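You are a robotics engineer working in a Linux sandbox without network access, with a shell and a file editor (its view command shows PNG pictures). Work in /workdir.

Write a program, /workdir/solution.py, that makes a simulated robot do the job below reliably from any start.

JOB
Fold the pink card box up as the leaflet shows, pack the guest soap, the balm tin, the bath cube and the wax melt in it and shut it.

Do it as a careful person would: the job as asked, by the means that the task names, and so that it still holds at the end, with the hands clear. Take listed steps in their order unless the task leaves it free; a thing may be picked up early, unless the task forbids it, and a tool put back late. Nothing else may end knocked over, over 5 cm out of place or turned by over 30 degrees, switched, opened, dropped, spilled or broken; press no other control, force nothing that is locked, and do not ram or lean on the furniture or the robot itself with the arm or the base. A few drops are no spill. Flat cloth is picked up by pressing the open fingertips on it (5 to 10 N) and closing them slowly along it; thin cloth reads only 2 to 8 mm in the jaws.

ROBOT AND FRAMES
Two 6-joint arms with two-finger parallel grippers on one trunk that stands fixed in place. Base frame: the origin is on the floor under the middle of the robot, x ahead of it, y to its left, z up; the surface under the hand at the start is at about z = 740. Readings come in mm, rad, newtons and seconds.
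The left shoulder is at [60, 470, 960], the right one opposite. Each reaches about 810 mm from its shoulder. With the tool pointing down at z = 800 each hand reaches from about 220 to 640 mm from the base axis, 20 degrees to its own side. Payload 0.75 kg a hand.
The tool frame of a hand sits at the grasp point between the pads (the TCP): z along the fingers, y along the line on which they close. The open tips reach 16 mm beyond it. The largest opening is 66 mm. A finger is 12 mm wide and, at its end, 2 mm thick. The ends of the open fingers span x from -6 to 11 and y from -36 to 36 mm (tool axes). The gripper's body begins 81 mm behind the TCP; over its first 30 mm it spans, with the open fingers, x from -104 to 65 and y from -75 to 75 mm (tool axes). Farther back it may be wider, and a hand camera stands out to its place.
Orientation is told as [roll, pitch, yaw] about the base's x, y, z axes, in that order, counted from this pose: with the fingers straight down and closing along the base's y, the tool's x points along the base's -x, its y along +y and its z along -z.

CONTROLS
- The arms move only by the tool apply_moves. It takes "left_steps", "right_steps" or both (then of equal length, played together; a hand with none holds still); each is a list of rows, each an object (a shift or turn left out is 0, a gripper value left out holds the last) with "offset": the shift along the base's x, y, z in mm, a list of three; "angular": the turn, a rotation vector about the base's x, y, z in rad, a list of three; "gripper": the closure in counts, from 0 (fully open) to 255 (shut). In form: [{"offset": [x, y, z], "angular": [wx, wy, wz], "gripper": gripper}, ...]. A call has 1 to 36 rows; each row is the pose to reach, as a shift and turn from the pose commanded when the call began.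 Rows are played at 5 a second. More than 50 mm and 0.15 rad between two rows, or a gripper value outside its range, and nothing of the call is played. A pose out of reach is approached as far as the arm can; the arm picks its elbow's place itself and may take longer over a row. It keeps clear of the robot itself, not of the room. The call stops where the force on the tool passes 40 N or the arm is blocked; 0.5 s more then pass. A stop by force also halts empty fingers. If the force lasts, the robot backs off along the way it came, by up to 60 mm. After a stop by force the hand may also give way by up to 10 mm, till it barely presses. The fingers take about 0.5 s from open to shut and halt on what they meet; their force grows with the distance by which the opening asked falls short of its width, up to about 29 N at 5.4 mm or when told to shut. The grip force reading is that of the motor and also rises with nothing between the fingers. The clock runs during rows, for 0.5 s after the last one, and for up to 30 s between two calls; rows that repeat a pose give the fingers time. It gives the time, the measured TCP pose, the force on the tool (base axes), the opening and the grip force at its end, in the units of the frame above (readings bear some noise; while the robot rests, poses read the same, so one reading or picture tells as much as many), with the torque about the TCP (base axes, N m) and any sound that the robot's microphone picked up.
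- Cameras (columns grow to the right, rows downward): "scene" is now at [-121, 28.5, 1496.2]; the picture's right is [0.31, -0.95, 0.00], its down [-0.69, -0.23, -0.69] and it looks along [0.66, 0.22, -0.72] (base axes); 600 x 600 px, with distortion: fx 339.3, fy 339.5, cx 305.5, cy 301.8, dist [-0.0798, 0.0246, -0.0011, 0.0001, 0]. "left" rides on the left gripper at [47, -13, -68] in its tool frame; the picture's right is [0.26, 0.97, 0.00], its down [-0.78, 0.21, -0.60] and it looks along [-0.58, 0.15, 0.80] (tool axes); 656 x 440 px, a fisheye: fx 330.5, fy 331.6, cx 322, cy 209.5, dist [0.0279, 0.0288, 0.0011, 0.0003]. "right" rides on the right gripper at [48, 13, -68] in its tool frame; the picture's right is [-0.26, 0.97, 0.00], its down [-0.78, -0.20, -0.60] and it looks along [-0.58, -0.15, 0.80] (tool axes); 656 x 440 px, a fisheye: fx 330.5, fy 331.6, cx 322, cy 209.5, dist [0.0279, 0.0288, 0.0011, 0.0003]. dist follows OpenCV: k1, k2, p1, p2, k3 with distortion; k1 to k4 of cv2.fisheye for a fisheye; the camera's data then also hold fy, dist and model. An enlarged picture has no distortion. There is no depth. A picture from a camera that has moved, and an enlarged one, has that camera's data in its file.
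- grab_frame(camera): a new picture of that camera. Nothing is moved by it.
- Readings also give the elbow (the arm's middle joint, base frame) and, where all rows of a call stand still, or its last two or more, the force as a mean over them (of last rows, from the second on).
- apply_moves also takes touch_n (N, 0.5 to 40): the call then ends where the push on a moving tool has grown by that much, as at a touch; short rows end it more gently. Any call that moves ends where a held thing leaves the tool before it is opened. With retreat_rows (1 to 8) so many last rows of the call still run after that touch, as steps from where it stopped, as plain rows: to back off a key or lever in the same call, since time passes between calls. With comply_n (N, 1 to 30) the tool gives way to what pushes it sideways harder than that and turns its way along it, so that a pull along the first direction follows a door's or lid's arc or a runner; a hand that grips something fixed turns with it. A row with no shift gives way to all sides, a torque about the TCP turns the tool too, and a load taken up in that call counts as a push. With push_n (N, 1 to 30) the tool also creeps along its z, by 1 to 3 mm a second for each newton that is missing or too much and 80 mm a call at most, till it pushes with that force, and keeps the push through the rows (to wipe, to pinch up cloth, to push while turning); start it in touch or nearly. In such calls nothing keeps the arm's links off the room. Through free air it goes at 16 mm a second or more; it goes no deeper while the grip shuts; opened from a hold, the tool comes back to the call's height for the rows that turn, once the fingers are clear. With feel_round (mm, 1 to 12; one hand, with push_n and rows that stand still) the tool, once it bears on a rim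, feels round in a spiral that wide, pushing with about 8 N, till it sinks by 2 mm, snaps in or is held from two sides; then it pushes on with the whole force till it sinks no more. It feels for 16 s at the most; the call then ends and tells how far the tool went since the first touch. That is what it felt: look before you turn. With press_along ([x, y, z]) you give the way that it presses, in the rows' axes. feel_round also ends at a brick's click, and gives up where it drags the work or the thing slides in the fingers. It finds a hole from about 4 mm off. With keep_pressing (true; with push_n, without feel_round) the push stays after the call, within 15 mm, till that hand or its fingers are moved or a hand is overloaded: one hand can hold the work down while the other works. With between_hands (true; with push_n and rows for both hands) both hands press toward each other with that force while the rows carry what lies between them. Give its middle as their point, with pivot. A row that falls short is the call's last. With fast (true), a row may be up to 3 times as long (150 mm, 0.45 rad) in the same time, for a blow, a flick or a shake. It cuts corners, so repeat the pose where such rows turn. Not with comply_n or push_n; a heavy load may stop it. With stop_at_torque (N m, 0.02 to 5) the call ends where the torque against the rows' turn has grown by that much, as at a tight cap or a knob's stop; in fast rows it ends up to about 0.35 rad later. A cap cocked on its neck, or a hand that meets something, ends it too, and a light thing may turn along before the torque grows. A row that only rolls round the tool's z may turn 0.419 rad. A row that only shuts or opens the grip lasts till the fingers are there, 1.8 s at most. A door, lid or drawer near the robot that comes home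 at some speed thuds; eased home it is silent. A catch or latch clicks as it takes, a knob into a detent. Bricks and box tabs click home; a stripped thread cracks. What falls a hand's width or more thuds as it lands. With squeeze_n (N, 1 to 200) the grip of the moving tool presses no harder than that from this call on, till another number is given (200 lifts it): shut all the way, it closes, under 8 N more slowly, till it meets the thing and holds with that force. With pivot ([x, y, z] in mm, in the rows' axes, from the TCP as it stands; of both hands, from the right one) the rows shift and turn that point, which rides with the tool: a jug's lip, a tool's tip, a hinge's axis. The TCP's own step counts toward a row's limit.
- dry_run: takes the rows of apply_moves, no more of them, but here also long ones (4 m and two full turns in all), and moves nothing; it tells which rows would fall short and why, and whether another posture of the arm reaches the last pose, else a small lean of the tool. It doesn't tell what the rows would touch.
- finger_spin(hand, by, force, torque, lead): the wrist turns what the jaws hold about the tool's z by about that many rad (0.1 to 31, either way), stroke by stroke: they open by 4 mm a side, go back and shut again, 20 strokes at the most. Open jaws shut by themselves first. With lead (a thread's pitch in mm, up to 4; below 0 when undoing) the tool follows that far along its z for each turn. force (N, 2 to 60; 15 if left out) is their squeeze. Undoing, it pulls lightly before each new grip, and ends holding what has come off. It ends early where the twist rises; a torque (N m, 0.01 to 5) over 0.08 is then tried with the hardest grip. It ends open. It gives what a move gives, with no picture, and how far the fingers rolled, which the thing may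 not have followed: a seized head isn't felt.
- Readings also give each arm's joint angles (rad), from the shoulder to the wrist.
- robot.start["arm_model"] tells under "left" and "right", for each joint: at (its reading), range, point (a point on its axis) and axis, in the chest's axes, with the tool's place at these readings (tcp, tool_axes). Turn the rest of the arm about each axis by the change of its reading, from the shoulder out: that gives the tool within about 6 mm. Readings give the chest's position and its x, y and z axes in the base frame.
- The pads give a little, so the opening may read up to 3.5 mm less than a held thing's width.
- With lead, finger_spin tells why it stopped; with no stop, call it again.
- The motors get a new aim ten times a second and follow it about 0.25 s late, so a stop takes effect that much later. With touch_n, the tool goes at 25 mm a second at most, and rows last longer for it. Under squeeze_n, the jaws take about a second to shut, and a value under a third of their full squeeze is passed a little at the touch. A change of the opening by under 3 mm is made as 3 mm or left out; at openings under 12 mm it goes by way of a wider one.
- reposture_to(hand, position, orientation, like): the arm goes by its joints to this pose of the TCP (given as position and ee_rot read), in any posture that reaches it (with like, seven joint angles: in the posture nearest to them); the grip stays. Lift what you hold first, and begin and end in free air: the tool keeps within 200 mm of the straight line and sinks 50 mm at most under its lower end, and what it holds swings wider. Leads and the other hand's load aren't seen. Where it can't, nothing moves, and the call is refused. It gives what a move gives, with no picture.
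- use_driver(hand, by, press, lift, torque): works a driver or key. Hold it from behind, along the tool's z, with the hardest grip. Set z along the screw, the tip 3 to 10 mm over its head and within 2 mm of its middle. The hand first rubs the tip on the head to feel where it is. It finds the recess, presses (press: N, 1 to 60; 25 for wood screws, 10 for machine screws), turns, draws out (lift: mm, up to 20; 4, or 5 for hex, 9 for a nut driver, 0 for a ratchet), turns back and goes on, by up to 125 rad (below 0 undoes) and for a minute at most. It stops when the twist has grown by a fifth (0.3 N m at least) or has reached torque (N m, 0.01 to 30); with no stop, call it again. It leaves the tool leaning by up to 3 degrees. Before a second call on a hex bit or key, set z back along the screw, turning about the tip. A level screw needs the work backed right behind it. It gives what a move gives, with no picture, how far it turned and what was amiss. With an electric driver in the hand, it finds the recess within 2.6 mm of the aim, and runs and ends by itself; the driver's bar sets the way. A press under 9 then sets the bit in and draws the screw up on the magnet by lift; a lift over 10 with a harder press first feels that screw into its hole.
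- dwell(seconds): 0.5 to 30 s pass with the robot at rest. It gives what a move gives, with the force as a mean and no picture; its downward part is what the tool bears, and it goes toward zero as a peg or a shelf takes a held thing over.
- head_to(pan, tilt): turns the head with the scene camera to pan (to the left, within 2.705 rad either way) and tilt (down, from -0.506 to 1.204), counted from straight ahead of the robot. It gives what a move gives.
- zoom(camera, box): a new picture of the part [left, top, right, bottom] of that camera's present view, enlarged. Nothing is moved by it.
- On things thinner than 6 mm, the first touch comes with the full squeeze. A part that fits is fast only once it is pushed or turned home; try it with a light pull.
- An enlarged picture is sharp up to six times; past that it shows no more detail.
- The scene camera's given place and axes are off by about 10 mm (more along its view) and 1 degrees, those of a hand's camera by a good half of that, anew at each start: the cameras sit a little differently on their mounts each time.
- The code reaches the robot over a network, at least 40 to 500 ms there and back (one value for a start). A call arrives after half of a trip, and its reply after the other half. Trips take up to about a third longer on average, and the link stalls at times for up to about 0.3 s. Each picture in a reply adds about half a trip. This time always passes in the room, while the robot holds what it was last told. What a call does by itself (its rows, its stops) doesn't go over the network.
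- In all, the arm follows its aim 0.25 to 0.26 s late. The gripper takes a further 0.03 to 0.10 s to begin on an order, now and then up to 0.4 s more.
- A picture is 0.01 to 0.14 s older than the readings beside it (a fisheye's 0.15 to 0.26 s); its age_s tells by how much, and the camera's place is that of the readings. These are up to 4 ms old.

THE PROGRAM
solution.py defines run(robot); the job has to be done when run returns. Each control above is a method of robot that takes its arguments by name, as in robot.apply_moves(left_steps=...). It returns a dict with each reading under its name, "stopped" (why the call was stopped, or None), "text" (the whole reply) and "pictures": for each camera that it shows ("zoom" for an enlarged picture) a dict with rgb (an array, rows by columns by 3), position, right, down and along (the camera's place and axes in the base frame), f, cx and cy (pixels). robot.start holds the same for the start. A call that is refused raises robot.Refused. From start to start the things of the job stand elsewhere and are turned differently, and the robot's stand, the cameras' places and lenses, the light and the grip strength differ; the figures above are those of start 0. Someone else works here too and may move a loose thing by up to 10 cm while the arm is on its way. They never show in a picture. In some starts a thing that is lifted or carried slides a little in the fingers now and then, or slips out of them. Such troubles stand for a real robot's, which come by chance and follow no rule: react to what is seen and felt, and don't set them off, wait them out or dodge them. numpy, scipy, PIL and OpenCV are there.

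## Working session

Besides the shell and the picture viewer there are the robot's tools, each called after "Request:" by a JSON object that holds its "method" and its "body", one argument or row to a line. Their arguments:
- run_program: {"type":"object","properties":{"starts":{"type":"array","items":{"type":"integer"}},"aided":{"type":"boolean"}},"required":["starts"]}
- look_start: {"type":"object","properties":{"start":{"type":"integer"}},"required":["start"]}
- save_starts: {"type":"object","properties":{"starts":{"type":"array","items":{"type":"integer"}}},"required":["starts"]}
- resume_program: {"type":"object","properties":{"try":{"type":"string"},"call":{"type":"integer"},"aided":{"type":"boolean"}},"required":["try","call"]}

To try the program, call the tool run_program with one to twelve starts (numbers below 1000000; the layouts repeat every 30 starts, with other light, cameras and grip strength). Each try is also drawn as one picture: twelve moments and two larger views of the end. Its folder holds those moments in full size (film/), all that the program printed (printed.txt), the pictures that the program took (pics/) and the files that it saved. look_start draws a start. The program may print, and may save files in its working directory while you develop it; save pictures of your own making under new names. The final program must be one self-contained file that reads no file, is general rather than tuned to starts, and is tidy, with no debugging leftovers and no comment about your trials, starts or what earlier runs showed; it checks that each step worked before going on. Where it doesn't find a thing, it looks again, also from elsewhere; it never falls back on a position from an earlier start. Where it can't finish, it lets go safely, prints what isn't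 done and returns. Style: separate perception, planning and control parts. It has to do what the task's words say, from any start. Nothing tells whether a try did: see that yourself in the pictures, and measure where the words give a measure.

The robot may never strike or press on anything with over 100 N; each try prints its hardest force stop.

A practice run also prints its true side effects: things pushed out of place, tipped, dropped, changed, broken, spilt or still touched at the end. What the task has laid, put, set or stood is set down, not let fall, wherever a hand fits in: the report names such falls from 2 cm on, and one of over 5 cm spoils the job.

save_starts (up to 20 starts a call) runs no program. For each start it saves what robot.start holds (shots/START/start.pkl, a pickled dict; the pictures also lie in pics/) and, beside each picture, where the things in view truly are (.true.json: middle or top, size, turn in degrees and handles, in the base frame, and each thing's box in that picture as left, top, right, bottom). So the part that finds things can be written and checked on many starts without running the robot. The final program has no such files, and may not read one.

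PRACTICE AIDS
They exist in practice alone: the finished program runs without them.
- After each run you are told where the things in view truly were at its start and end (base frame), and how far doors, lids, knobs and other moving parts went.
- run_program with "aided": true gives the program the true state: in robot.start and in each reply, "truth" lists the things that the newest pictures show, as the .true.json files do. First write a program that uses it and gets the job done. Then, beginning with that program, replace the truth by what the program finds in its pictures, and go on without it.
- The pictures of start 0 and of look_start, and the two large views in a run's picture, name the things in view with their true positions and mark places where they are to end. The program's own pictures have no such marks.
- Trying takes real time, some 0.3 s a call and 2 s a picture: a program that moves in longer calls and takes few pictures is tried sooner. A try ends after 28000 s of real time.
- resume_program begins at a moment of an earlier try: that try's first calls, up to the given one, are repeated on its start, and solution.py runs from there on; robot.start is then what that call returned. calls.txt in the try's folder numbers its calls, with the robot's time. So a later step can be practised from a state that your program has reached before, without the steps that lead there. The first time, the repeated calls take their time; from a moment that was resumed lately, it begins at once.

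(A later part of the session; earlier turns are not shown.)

```bash
cd /workdir; ls; wc -l *.py
```

```text
__pycache__
calib.py
calib2.py
calib3.py
cam.py
carton.py
clear.py
core.py
core_old.py
dev.py
ex1.py
exp.py
fake.py
fr.py
fr2.py
hinge.py
job.py
l.sh
lib.py
mont.py
pics
plan.py
runs
sel.sh
shots
solution.py
start0
tmp
   59 calib.py
   33 calib2.py
   18 calib3.py
   20 cam.py
   49 carton.py
   26 clear.py
  173 core.py
  135 core_old.py
   34 dev.py
   20 ex1.py
   30 exp.py
   32 fake.py
   17 fr.py
   13 fr2.py
   16 hinge.py
  229 job.py
   92 lib.py
   15 mont.py
  184 plan.py
    3 solution.py
 1198 total
```

```bash
cd /workdir; cat core.py carton.py
```

```text
import numpy as np, cv2
UP=np.array([0.,0.,1.])
DOWNWARD=np.diag([-1.,1.,-1.])
HANDS=('left','right')
OPEN=66.
rad=np.radians
def unit(v):
    v=np.asarray(v,float); return v/np.linalg.norm(v)
def turn(v): return cv2.Rodrigues(np.asarray(v,float))[0]
def turn_vector(R):
    w=0.5*np.array([R[2,1]-R[1,2],R[0,2]-R[2,0],R[1,0]-R[0,1]]); s=np.linalg.norm(w)
    a=np.arctan2(s,0.5*(np.trace(R)-1))
    if a>3.0: return cv2.Rodrigues(R)[0].ravel()
    return w*(a/s) if s>1e-12 else w
def yaw_turn(a): return turn([0,0,a])
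def cross(a,b): return np.array([a[1]*b[2]-a[2]*b[1],a[2]*b[0]-a[0]*b[2],a[0]*b[1]-a[1]*b[0]])
def tool(z,y):
    z=unit(z); y=np.asarray(y,float); y=unit(y-z*(y@z)); return np.array([cross(y,z),y,z]).T
def wrap(a): return (a+np.pi)%(2*np.pi)-np.pi
JOINTS=[0,1,3,4,5,6]
class Chain:
    def __init__(s,m,chest):
        s.at=np.array(m['at'])[JOINTS]; s.limits=np.array(m['range'])[JOINTS]
        s.points=np.array(m['point'])[JOINTS]+chest; s.axes=np.array([unit(a) for a in np.array(m['axis'])[JOINTS]])
        s.tcp=np.array(m['tcp'])+chest; U,_,V=np.linalg.svd(np.array(m['tool_axes']).T); s.R=U@V
        tcp,_,P,A=s.forward(np.zeros(6)); s.sign=np.sign(A.sum(1))
        s.shoulder=P[1]; s.upper=np.linalg.norm(P[2]-P[1]); s.crook=np.arctan2(P[2,0]-P[1,0],P[2,2]-P[1,2])
        s.fore=np.linalg.norm(P[4]-P[2]); s.hand=np.linalg.norm(tcp-P[4])
    def forward(s,q):
        R=np.eye(3); t=np.zeros(3); P=np.empty((6,3)); A=np.empty((6,3))
        for i in range(6):
            P[i]=R@s.points[i]+t; A[i]=R@s.axes[i]
            R=R@turn(s.axes[i]*(q[i]-s.at[i])); t=P[i]-R@s.points[i]
        return R@s.tcp+t,R@s.R,P,A
    def inverse(s,p,R):
        """Joint angles with the elbow up and the wrist bent down, and the room (rad) left to the nearest limit."""
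        w=p-s.hand*R[:,2]-s.shoulder; d=np.linalg.norm(w)
        c=(d*d-s.upper**2-s.fore**2)/(2*s.upper*s.fore); bend=np.arccos(np.clip(c,-1,1))
        rise=np.arctan2(np.hypot(w[0],w[1]),w[2])-np.arctan2(s.fore*np.sin(bend),s.upper+s.fore*np.cos(bend))
        q=np.array([np.arctan2(w[1],w[0]),rise-s.crook,bend+s.crook,0,0,0])
        M=turn([0,-q[1]-q[2],0])@yaw_turn(-q[0])@R
        q[3:]=np.arctan2(M[1,2],M[0,2]),np.arccos(np.clip(M[2,2],-1,1)),np.arctan2(M[2,1],-M[2,0])
        q*=s.sign
        room=min((q-s.limits[:,0]).min(),(s.limits[:,1]-q).min(),q[4]-0.15,bend-0.15 if c<1 else 1-c-0.15)
        return q,room
    def gravity(s,q):
        p,R,P,A=s.forward(q)
        parts=[(1,0.8,P[1]+(P[2]-P[1])*0.69),(2,0.32,P[2]+(P[4]-P[2])*0.35),(3,0.41,P[2]+(P[4]-P[2])*0.84),(5,0.715,P[4]+R[:,2]*96-R[:,0]*10)]
        return np.array([-9.81e-3*sum(m*cross(A[i],c-P[i])[2] for j,m,c in parts if j>=i) for i in range(6)])
BASE_PIVOT=np.array([400.,0,800])
LAG=np.array([4,10.6,7.6,1.2,1.4,4.8])*1e-3
SAG=np.array([0,2.6,2.7,15,11,0])*1e-3
STIFFNESS=np.array([250,265,227,60,120,20.])
class Unreachable(Exception): pass
class Arm:
    """calib: 0-5 joint offsets (0.01 rad), 6-11 camera mount, 12-17 base"""
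    def __init__(s,name,start):
        s.name=name; s.chain=Chain(start['arm_model'][name],np.array([0,0,960.]))
        s.calib=np.zeros(18); s.update(start)
        s.aim=s.q.copy(); s.way=np.zeros(6); s.trust=0
        s.sent=(s.read[0]+[0,0,8],DOWNWARD); s.opening=OPEN
    def update(s,r):
        rpy=r[s.name+'_ee_rot']; R=turn([0,0,rpy[2]])@turn([0,rpy[1],0])@turn([rpy[0],0,0])@DOWNWARD
        s.read=(np.array(r[s.name+'_position']),R); s.q=np.array(r[s.name+'_joint angles'])[JOINTS]
        q,room=s.chain.inverse(*s.read)
        if np.abs(q-s.q).max()<0.01: s.q=q
        s.force=np.array(r[s.name+'_contact_force']); s.width=r[s.name+'_width']
    def true_pose(s,q=None,c=None):
        c=s.calib if c is None else c
        p,R=s.chain.forward((s.q if q is None else q)+c[:6]*.01)[:2]; B=turn(c[12:15]*.01)
        return B@(p-BASE_PIVOT)+BASE_PIVOT+c[15:18],B@R
    def joints_for(s,p,R):
        c=s.calib; B=turn(c[12:15]*.01)
        q,room=s.chain.inverse(B.T@(p-c[15:18]-BASE_PIVOT)+BASE_PIVOT,B.T@R)
        q=q-c[:6]*.01
        return q,min(room,q[4]-0.15,q[2]-s.chain.crook-0.15,*(s.chain.limits[:,1]-q),*(q-s.chain.limits[:,0]))
    def command_for(s,q,force=None):
        s.way=np.clip(s.way+(q-s.aim)/0.002,-1,1); s.aim=q
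        q1=q+LAG*s.way-SAG*s.chain.gravity(q)
        if force is not None:
            p,R,P,A=s.chain.forward(q); q1=q1+np.cross(A,p+16*R[:,2]-P)@force*1e-3/STIFFNESS
        return s.chain.forward(q1)[:2]
    def force_to_close_in(s):
        """The added force at the fingertips that would take up the present lag."""
        p,R,P,A=s.chain.forward(s.aim); levers=np.cross(A,p+16*R[:,2]-P)
        return np.linalg.solve(levers.T@(levers*1e-3/STIFFNESS[:,None]),levers.T@(s.aim-s.q))
    def learn(s):
        p,R=s.chain.forward(s.aim)[:2]; p1,R1=s.chain.forward(s.q)[:2]; s.trust+=1; gain=max(1/s.trust,0.15)
        s.sent=(s.sent[0]+gain*(p1-p),turn(gain*turn_vector(R1@R.T))@s.sent[1])
    def camera(s,pic,q,c=None):
        c=s.calib if c is None else c
        p0,R0=s.chain.forward(q)[:2]; p,R=s.true_pose(q,c)
        axes=np.array([pic['right'],pic['down'],pic['along']]).T
        return R@turn(c[6:9]*.01)@R0.T@axes, p+R@(R0.T@(pic['position']-p0)+c[9:12])
_log=None
def log(*a):
    global _log
    if _log is None: _log=open('log.txt','w'); np.set_printoptions(suppress=True,precision=1,linewidth=200)
    print(*a,file=_log,flush=True)
def between(a,b,t): return a[0]+(b[0]-a[0])*t,turn(turn_vector(b[1]@a[1].T)*t)@a[1]
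def steps(a,b,shift,angle): return max(1,int(np.ceil(max(np.linalg.norm(b[0]-a[0])/shift,np.linalg.norm(turn_vector(b[1]@a[1].T))/angle))))
class Motion:
    def __init__(s,robot):
        s.robot=robot; s.arms={h:Arm(h,robot.start) for h in HANDS}; s.reply=robot.start
    def goal(s,h):
        a=s.arms[h]; return (*a.true_pose(a.aim),a.opening)
    def joints(s,h,pose):
        q,room=s.arms[h].joints_for(np.asarray(pose[0],float),pose[1])
        if room<0.1: log('  !! room',h,round(room,2),q*57.3)
        if room<0: raise Unreachable(h)
        return q
    def go(s,**goals):
        """free air, by the joints"""
        ends={h:s.joints(h,g) for h,g in goals.items()}
        n=int(max(np.abs((ends[h]-s.arms[h].aim)/[.08,.08,.1,.14,.14,.14]).max() for h in ends))+2
        track={h:[(s.arms[h].aim+(ends[h]-s.arms[h].aim)*t,goals[h][2] if len(goals[h])>2 else None,None) for t in [*np.linspace(0,1,n+1)[1:],1]] for h in ends}
        ok=s.play(track)
        if ok:
            for h in ends: s.arms[h].learn()
        return ok
    def move(s,step=30,turn_step=0.12,hold=0,force={},**kw):
        paths={h:kw.pop(h) for h in HANDS if h in kw}
        track={h:[] for h in paths}; prev={h:s.goal(h) for h in paths}
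        for i in range(max(len(p) for p in paths.values())):
            W={h:paths[h][min(i,len(paths[h])-1)] for h in paths}
            k=max(steps(prev[h],W[h],step,turn_step) for h in paths)
            for h in paths:
                loads=np.reshape(force.get(h,np.zeros(3)),(-1,3)); before,load=loads[np.clip([i-1,i],0,len(loads)-1)]
                track[h]+=[(s.joints(h,between(prev[h],W[h],t)),prev[h][2]+(W[h][2]-prev[h][2])*t,before+(load-before)*t) for t in np.arange(1,k+1)/k]; prev[h]=W[h]
        return s.play({h:t+t[-1:]*hold for h,t in track.items()},**kw)
    def lag(s,hand): return np.linalg.norm(s.arms[hand].true_pose()[0]-s.goal(hand)[0])
    def follow(s,hand,path,loads,most,near=3.5,watch=None):
        """Pose by pose against the loads, pushing as much harder as the arm lags; False where it falls behind."""
        extra=np.zeros(3)
        for pose,load in zip(path,loads):
            for _ in range(3):
                force=load+extra; force=force*min(1,most/max(np.linalg.norm(force),1e-9))
                if not s.move(**{hand:[pose]},force={hand:force},step=15): return False
                if watch: watch(force)
                extra=force-load+0.7*s.arms[hand].force_to_close_in()
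                if s.lag(hand)<near: break
            if s.lag(hand)>3*near: return False
        return True
    def play(s,track,**kw):
        full={h:[] for h in track}; prev={h:s.arms[h].sent for h in track}
        for i in range(len(next(iter(track.values())))):
            W={h:s.arms[h].command_for(track[h][i][0],track[h][i][2]) for h in track}
            k=max(steps(prev[h],W[h],49,0.148) for h in track)
            for h in track:
                full[h]+=[(*between(prev[h],W[h],j/k),track[h][i][1]) for j in range(1,k+1)]; prev[h]=W[h]
        for i in range(0,len(next(iter(full.values()))),36):
            args={}
            for h in full:
                a=s.arms[h]; args[h+'_steps']=[]
                for p,R,g in full[h][i:i+36]:
                    row={'offset':(p-a.sent[0]).tolist(),'angular':turn_vector(R@a.sent[1].T).tolist()}
                    if g is not None: a.opening=g; row['gripper']=int(round(255*(1-g/OPEN)))
                    args[h+'_steps'].append(row)
                a.sent=(p,R)
            s.note(s.robot.apply_moves(**args,**kw))
            short='out of reach' in s.reply['text']
            if s.reply['stopped'] or short:
                log('  !! STOPPED',s.reply['stopped'])
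                for h in full:
                    a=s.arms[h]; a.aim=a.q.copy(); a.trust=0
                    a.sent=a.command_for(a.q) if short else a.read
                return False
        return True
    def note(s,r):
        s.reply=r
        for a in s.arms.values(): a.update(r)
        for l in r['text'].split('\n'):
            if not l.startswith(('left_','right_','time_s','chest','head pan','stops so far')) and 'joints allow' not in l: log('  text:',l[:300])
from core import *
TABLE=740.0
HALF_CARD=1.4
def mirrored(points): return [(-x,y) for x,y in points[::-1]]
def symmetric(points): return points+mirrored(points)
# name: parent, a point of the crease, the way out from the crease, outline (all in the flat blank)
PANELS={'base':(None,None,None,symmetric([(96.5,-81.5),(96.5,81.5)])),
 'front wall':('base',(0,81.5),(0,1),symmetric([(97.5,81.5),(97.5,132.5)])),
 'wall top':('front wall',(0,132.5),(0,1),symmetric([(94,132.5),(93.7,139.5)])),
 'inner wall':('wall top',(0,139.5),(0,1),symmetric([(93.7,139.5),(92,188.3),(71,188.3),(69,191.2),(37,191.2),(35,188.3)])),
 'back wall':('base',(0,-81.5),(0,-1),symmetric([(96.5,-132.6),(96.5,-81.5)])),
 'lid':('back wall',(0,-132.6),(0,-1),symmetric([(92,-285.7),(92,-132.6)])),
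 'flap':('lid',(0,-285.7),(0,-1),symmetric([(76.5,-327.6),(87,-285.7)]))}
for name,sign,flip in (('far',1,list),('near',-1,mirrored)):
    PANELS[name+' side']=('base',(96.5*sign,0),(sign,0),flip([(96.5,-78.2),(147.7,-78.2),(147.7,78.2),(96.5,78.2)]))
    PANELS[name+' front ear']=(name+' side',(123*sign,78.2),(0,1),flip([(99.5,78.2),(146,78.2),(146,118.5),(136.5,138),(99.5,138)]))
    PANELS[name+' back ear']=(name+' side',(123*sign,-78.2),(0,-1),flip([(99.5,-136),(136,-136),(146,-116),(146,-78.2),(99.5,-78.2)]))
    PANELS[name+' wing']=('lid',(92*sign,-224),(sign,0),flip([(92,-278),(135.5,-262),(135.5,-186),(123,-163),(112,-149),(102,-141.5),(92,-139)]))
class Carton:
    """Pose of the base and the angle of each crease."""
    def __init__(s,centre,axes,angles=None):
        s.centre=np.array(centre,float); s.axes=axes; s.angles=dict.fromkeys(list(PANELS)[1:],0.0); s.angles.update(angles or {})
    def changed(s,**kw):
        return Carton(kw.get('centre',s.centre),kw.get('axes',s.axes),{**s.angles,**kw.get('angles',{})})
    def frame(s,name):
        parent,point,out,_=PANELS[name]
        if parent is None: return s.axes,s.centre
        R,t=s.frame(parent); point=np.array([*point,0.]); fold=turn(np.array([out[1],-out[0],0])*s.angles[name])
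        return R@fold,t+R@(point-fold@point)
    def at(s,name,points):
        R,t=s.frame(name); return np.asarray(points,float)@R.T+t
    def crease(s,name):
        """origin and axes (out, along, up) of a crease in its parent panel"""
        parent,point,out,_=PANELS[name]; R,t=s.frame(parent)
        return R@[*point,0]+t,R@np.array([[out[0],out[1],0],[-out[1],out[0],0],[0,0,1]],float).T
    def distance(s,points):
        """From each point to the nearest panel, taken as a rectangle."""
        nearest=np.full(len(points),np.inf)
        for name,(*_,outline) in PANELS.items():
            R,t=s.frame(name); local=(points-t)@R
            local[:,:2]-=np.clip(local[:,:2],np.min(outline,0),np.max(outline,0))
            nearest=np.minimum(nearest,np.einsum('ij,ij->i',local,local))
        return np.sqrt(nearest)-HALF_CARD
    def tilted(s,angle):
        """With the front lifted and the lid's crease left on the table."""
        R=turn(s.axes[:,0]*angle); pivot=s.at('base',[*PANELS['lid'][1],0])
        return s.changed(centre=pivot+R@(s.centre-pivot),axes=R@s.axes)
    def yaw(s): return np.arctan2(s.axes[1,0]-s.axes[0,1],s.axes[0,0]+s.axes[1,1])
def flat_carton(x,y,yaw,**angles): return Carton([x,y,TABLE+HALF_CARD],yaw_turn(yaw),{k.replace('_',' '):np.radians(v) for k,v in angles.items()})
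```

```bash
cd /workdir; cat plan.py
```

```text
from carton import *
from scipy.spatial import cKDTree
TIP=16.0
PAD_MIDDLE=2.0
WIDTH={'side':51.2,'wing':43.5,'flap':41.9,'wall':48.8}
FRONT={'front wall':0.3,'wall top':0.35,'inner wall':0.35}
LIFTS=(0,30,60,100,150)
PLATE_X,PLATE_Z=176.0,843.0
def box_points(x,y,z,gap=14):
    grid=np.stack(np.meshgrid(*[np.linspace(a,b,int((b-a)/gap)+2) for a,b in (x,y,z)],indexing='ij'),-1)
    shell=np.ones(grid.shape[:3],bool); shell[1:-1,1:-1,1:-1]=False
    return grid[shell]
BODY=np.vstack([box_points(*b) for b in (((-22,20),(-77,77),(-102,-77)),((-43,12),(-22,22),(-150,-90)),((-120,-62),(-25,25),(-145,-98)),((38,65),(-15,15),(-97,-60)),((-43,25),(-36,36),(-215,-145)))])
FINGER=np.array([(x,y,TIP-66*t) for t in np.linspace(0,1.35,12) for x in np.linspace(-5-25*min(t,1),7+20*min(t,1),3) for y in (6.5*min(t,1),2+25*min(t,1))])
def hand_points(pose,skip=0):
    p,R,opening=pose; finger=FINGER[FINGER[:,2]<=TIP-skip]+[0,opening/2,0]
    return np.vstack([finger,finger*[1,-1,1],BODY])@R.T+p
def panel_points(carton,names,gap=7):
    points=[]
    for name in names:
        outline=np.array(PANELS[name][3],np.float32); low,high=outline.min(0),outline.max(0)
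        xs,ys=(np.linspace(a,b,int((b-a)/gap)+2) for a,b in zip(low,high))
        points.append(carton.at(name,[(x,y,0) for x in xs for y in ys if cv2.pointPolygonTest(outline,(float(x),float(y)),True)>-0.1]))
    return np.vstack(points)
def swept(stroke): return np.vstack([hand_points(pose) for pose in stroke])
def leaning(lean,azimuth,yaw):
    """Tool axes with the wrist leaning toward the azimuth."""
    return turn(lean*np.array([-np.sin(azimuth),np.cos(azimuth),0]))@yaw_turn(yaw)@DOWNWARD
def fingertip_at(point,R,opening=0,finger=0):
    return point-R@[PAD_MIDDLE,finger*opening/2,TIP],R,opening
def touching(point,R,normal=UP):
    """The shut fingertips rest on a surface at this point."""
    corner=min(([x,y,TIP] for x in (-6,10) for y in (-2,2)),key=lambda c:R@c@normal)
    p=point-R@[PAD_MIDDLE,0,TIP]
    return p+normal*((point-p-R@corner)@normal),R,0
def shifted(pose,by,opening=None): return pose[0]+by,pose[1],pose[2] if opening is None else opening
def carried(pose,old,new):
    """The pose that goes along with a carton that is moved."""
    R=new.axes@old.axes.T
    return new.centre+R@(pose[0]-old.centre),R@pose[1],pose[2]
class Planner:
    def __init__(s,arms): s.arms=arms; s.fixed=np.zeros((0,3))
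    def margin(s,hand,stroke,tree,floor=-np.inf):
        arm=s.arms[hand]; joints=[arm.joints_for(*pose[:2]) for pose in stroke]
        worst=min(30,150*min(room for _,room in joints))
        if len(stroke)>1 and np.abs(np.diff([q for q,_ in joints],axis=0)).max()>2: return -100
        for pose in stroke:
            if worst<=floor: break
            P=hand_points(pose,skip=20)
            plate=np.maximum(P[:,0]-PLATE_X,P[:,2]-PLATE_Z)
            worst=min(worst,plate.min()+5,2.5*(P[-len(BODY):,2].min()-TABLE-3))
            if tree: worst=min(worst,1.5*(tree.query(P,distance_upper_bound=40)[0].min()-4))
        return worst
    def best(s,hand,options,make,avoid=(),cost=lambda *o:0):
        """The option whose stroke keeps farthest from joint limits and obstacles."""
        points=np.vstack([s.fixed,*avoid]); tree=cKDTree(points) if len(points) else None
        top,chosen=-np.inf,None
        for option in sorted(options,key=lambda o:cost(*o)):
            price=cost(*option); score=s.margin(hand,make(*option),tree,top+price)-price
            if score>top: top,chosen=score,option
        log('  plan',hand,np.round(chosen,2).tolist(),'margin %.0f'%(top+cost(*chosen)))
        return chosen
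    def route(s,hand,start,end,carton,avoid):
        """How far to rise before a free move and to come down after it, so that the hand keeps clear."""
        arm=s.arms[hand]; tree=cKDTree(np.vstack([s.fixed,avoid])); top,chosen=-np.inf,None
        for lifts in sorted([(a,b) for a in LIFTS for b in LIFTS],key=sum):
            (first,room),(last,more)=(arm.joints_for(pose[0]+lift*UP,pose[1]) for pose,lift in zip((start,end),lifts))
            if any(lift and spare<0.05 for lift,spare in zip(lifts,(room,more))): continue
            T=np.linspace(0,1,int(np.abs(last-first).max()/0.15)+8)
            P=np.stack([hand_points((*arm.true_pose(first+(last-first)*t),max(start[2],end[2])))[::2] for t in T]); flat=P.reshape(-1,3)
            near=np.minimum.reduce([carton.distance(flat),tree.query(flat,distance_upper_bound=40)[0],flat[:,2]-TABLE,np.maximum(flat[:,0]-PLATE_X,flat[:,2]-PLATE_Z)+15])
            wanted=np.minimum(22,8+0.25*np.minimum(*(np.linalg.norm(P-P[i],axis=2) for i in (0,-1))))
            score=(near-wanted.ravel()).min()
            if score>top: top,chosen=score,lifts
            if top>0: break
        if top<0: log('  !! route',hand,chosen,round(top))
        return chosen
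    def press(s,hand,spots,avoid=(),also=lambda pose:[]):
        """A pose for the shut fingertips on one of the spots."""
        side=np.pi/2*(1 if hand=='left' else -1)
        options=[(i,rad(lean),side+rad(off),rad(roll)) for i in range(len(spots)) for lean in (0,20,30,38) for off in ((0,) if lean==0 else (-60,-30,0,30,60)) for roll in (0,90,180,270)]
        pose=lambda i,lean,azimuth,roll:touching(spots[i],leaning(lean,azimuth,azimuth+roll))
        return pose(*s.best(hand,options,lambda *o:[pose(*o),shifted(pose(*o),70*UP),*also(pose(*o))],avoid,lambda i,lean,*_:2*i+5*lean))
FINGER_EDGES=np.array([(x,y,TIP-66*t) for t in np.linspace(0,.9,41) for x in np.linspace(-5-25*t,7+20*t,9) for y in (6.5*t,2+25*t)])
def finger_points(pose,finger): return (FINGER_EDGES+[0,pose[2]/2,0])*[1,finger,1]@pose[1].T+pose[0]
def gap(carton,name,points,beyond=0):
    """How far the points stay off the panel's outer face."""
    R,t=carton.frame(name); local=(points-t)@R; outline=np.array(PANELS[name][3])
    over=((local[:,:2]>=outline.min(0)-beyond)&(local[:,:2]<=outline.max(0)+beyond)).all(1)
    return -HALF_CARD-local[over,2].max() if over.any() else np.inf
def on_panel(name,out,along=0):
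    """A place on a panel, measured from its crease."""
    _,point,way,_=PANELS[name]
    return [point[0]+out*way[0]-along*way[1],point[1]+out*way[1]+along*way[0],0]
def pushing(carton,name,place,R,opening=0,finger=0,off=0):
    """A finger (both, if 0) bears on the panel's outer face."""
    pose=fingertip_at(carton.at(name,place),R,opening,finger)
    points=np.vstack([finger_points(pose,f) for f in ([finger] if finger else [-1,1])])
    return shifted(pose,(gap(carton,name,points)-off)*carton.frame(name)[0][:,2])
def rolling(carton,name,place,R,finger,backing,slack,off=0,beyond=0,least=0):
    """One finger pushes a panel while the other backs the panel that it hangs on."""
    pose=pushing(carton,name,place,R,OPEN,finger,off); closing=finger*R[:,1]
    facing=max(0.3,closing@carton.frame(backing)[0][:,2])
    spare=np.clip((gap(carton,backing,finger_points(pose,-finger),beyond)-slack)/facing,0,OPEN-least)
    return shifted(pose,closing*spare/2,OPEN-spare)
class Fork:
    """The jaws take a panel by its faces and turn it."""
    def __init__(s,name,along,start,lean,flip,depth=32):
        s.name,s.along,s.start,s.lean,s.flip,s.depth=name,along,start,lean,flip,depth
        s.width=WIDTH[name.split()[-1]]; s.creases=FRONT if name=='inner wall' else {name:1}
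    def bent(s,carton,angle): return carton.changed(angles={k:share*angle for k,share in s.creases.items()})
    def axes(s,carton):
        way=PANELS[s.name][2]; R=carton.frame(s.name)[0]
        return R@[*way,0],R@[-way[1],way[0],0],R[:,2]
    def edge(s,carton): return carton.at(s.name,on_panel(s.name,s.width,s.along))
    def pose(s,carton,angle=None,opening=0,across=0):
        bent=carton if angle is None else s.bent(carton,angle); out,along,normal=s.axes(bent)
        R=tool(-np.cos(s.lean)*out-np.sin(s.lean)*along,s.flip*normal)
        return fingertip_at(s.edge(bent)-s.depth*out+across*normal+UP,R,opening)
    def approach(s,carton,level):
        """With open jaws, till the lower finger lies under the panel's lifted edge."""
        bent=s.bent(level,s.start); slope=s.axes(bent)[0]
        pose=shifted(s.pose(level,s.start,OPEN,across=OPEN/2-2),s.edge(carton)-s.edge(bent)-UP)
        pose=shifted(pose,max(0,TABLE+1.5-hand_points(pose)[:2*len(FINGER),2].min())/slope[2]*slope)
        out=(s.depth*np.cos(s.start)+10)*unit(slope*[1,1,0])
        return [shifted(pose,out+40*UP),shifted(pose,out),pose]
    def arc(s,carton,first,last,step=12):
        return [s.pose(carton,a) for a in np.linspace(first,last,int(abs(last-first)/rad(step))+2)]
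def through(keys,step):
    keys=np.array(keys,float)
    return [a+(b-a)*t for a,b in zip(keys,keys[1:]) for t in np.linspace(0,1,int(np.abs(b-a).max()/step)+2)[1:]]
def front_at(carton,degrees): return carton.changed(angles=dict(zip(FRONT,rad(degrees[:3]))))
def pinching(carton,name,place,pointing,flip,opening=0):
    """The jaws lie on both faces of a panel and point as nearly as they can in the given way."""
    normal=carton.frame(name)[0][:,2]
    return fingertip_at(carton.at(name,place),tool(pointing-normal*(pointing@normal),flip*normal),opening)
def ear_stroke(carton,name,last,pointing,flip):
    """The jaws take an ear from above and swing it round."""
    side=PANELS[name][0]; first=carton.angles[name]; place=[PANELS[side][2][0]*120,PANELS[name][2][1]*(78.2+38),0]
    angles=np.linspace(first,last,int((last-first)/rad(12))+2)
    return [pinching(carton.changed(angles={name:a,side:min(carton.angles[side],rad(86))}),name,place,pointing,flip) for a in angles]
def front_stroke(carton,along,lean,flip):
    """The inner finger curls the front over the ears, the outer one stands the wall up, and both pinch it home."""
    now=np.degrees([carton.angles[k] for k in FRONT])
    keys=np.array([(*now,42,60,0,0,42),(60,42,20,42,40,5,3,42),(82,52,25,38,20,2,6,42),(88,68,30,20,14,1,6,42),(89,84,33,5,8,1,6,43),(89,95,42,-4,4,1,7,44),(89,95,60,-8,1,0,9,44),(90,75,105,-8,-6,-3,0,42)])
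    def pose(state,off=0):
        bent=front_at(carton,state); tilt=rad(state[3])
        R=tool(carton.axes@[np.tan(lean),-np.sin(tilt),-np.cos(tilt)],flip*carton.axes@[0,np.cos(tilt),-np.sin(tilt)])
        pose=rolling(bent,'inner wall',on_panel('inner wall',state[7],along),R,-flip,'front wall',state[4],off,np.interp(state[4],[0,10],[4,150]))
        return pose
    states=[a+(b-a)*t for a,b in zip(keys,keys[1:]) for t in (.5,1)]
    loads=[carton.axes@[0,-state[5],-state[6]] for state in states]
    return [pose(keys[0],10)]+[pose(state) for state in states],loads
def side_stroke(carton,name,last,lean,roll):
    """The shut fingertips press a raised side over onto the base."""
    yaw=carton.yaw(); R=leaning(lean,yaw+np.pi/2,yaw+roll); first=carton.angles[name]
    place=[PANELS[name][2][0]*(96.5+40),25,0]; angles=np.linspace(first,last,int((last-first)/rad(12))+2)
    bent=[carton.changed(angles={name:a}) for a in angles]
    loads=[np.interp(a,[first,rad(100),rad(135),rad(150)],[0,8,10,19])*b.frame(name)[0][:,2] for a,b in zip(angles,bent)]
    return [pushing(carton,name,place,R,off=10)]+[pushing(b,name,place,R) for b in bent],loads
def bent_to(carton,names,degrees): return carton.changed(angles=dict(zip(names,rad(degrees[:len(names)]))))
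BACK=('back wall','lid','flap')
def degrees_of(carton,names): return tuple(np.degrees([carton.angles[k] for k in names]))
def wing_stroke(carton,name,last,lean,flip):
    """The jaws take a wing by its upper end and turn it."""
    sign=PANELS[name][2][0]; first=carton.angles[name]
    bent=[carton.changed(angles={name:a}) for a in np.linspace(first,last,int((last-first)/rad(12))+2)]
    return [pinching(b,name,[sign*118,-244.6,0],b.frame(name)[0]@[-sign*np.sin(lean),np.cos(lean),0],flip) for b in bent]
def crimp_stroke(carton,name,lean,flip):
    """One finger lays a wing over on the lid, which the other one backs."""
    sign=PANELS[name][2][0]; lid=carton.frame('lid')[0]
    keys=[(np.degrees(carton.angles[name]),20,30,0),(100,20,10,7),(120,20,1,8),(140,10,-2,2),(160,-3,-3,0)]
    def pose(state,off=0):
        roll=rad(state[1]); R=tool(lid@[-sign*np.tan(lean),1,0.08],flip*lid@[sign*np.sin(roll),0,np.cos(roll)])
        return rolling(bent_to(carton,[name],state),name,[sign*125,-242,0],R,flip,'lid',state[2],off,45)
    states=through(keys,11)
    return [pose(keys[0],10)]+[pose(state) for state in states],[-sign*state[3]*lid[:,0] for state in states]
def back_stroke(carton,keys,lean,flip):
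    """The fingertips push low on the lid. Keys: back wall, lid, slope of the hand, load ahead and load up."""
    def pose(state,off=0):
        slope=rad(state[2]); R=tool(carton.axes@[np.tan(lean),np.cos(slope),-np.sin(slope)],flip*carton.axes@[0,np.sin(slope),np.cos(slope)])
        return pushing(bent_to(carton,BACK[:2],state),'lid',on_panel('lid',30),R,off=off)
    states=through(keys,10)
    return [pose(keys[0],25)]+[pose(state) for state in states],[carton.axes@[0,*state[3:]] for state in states]
```

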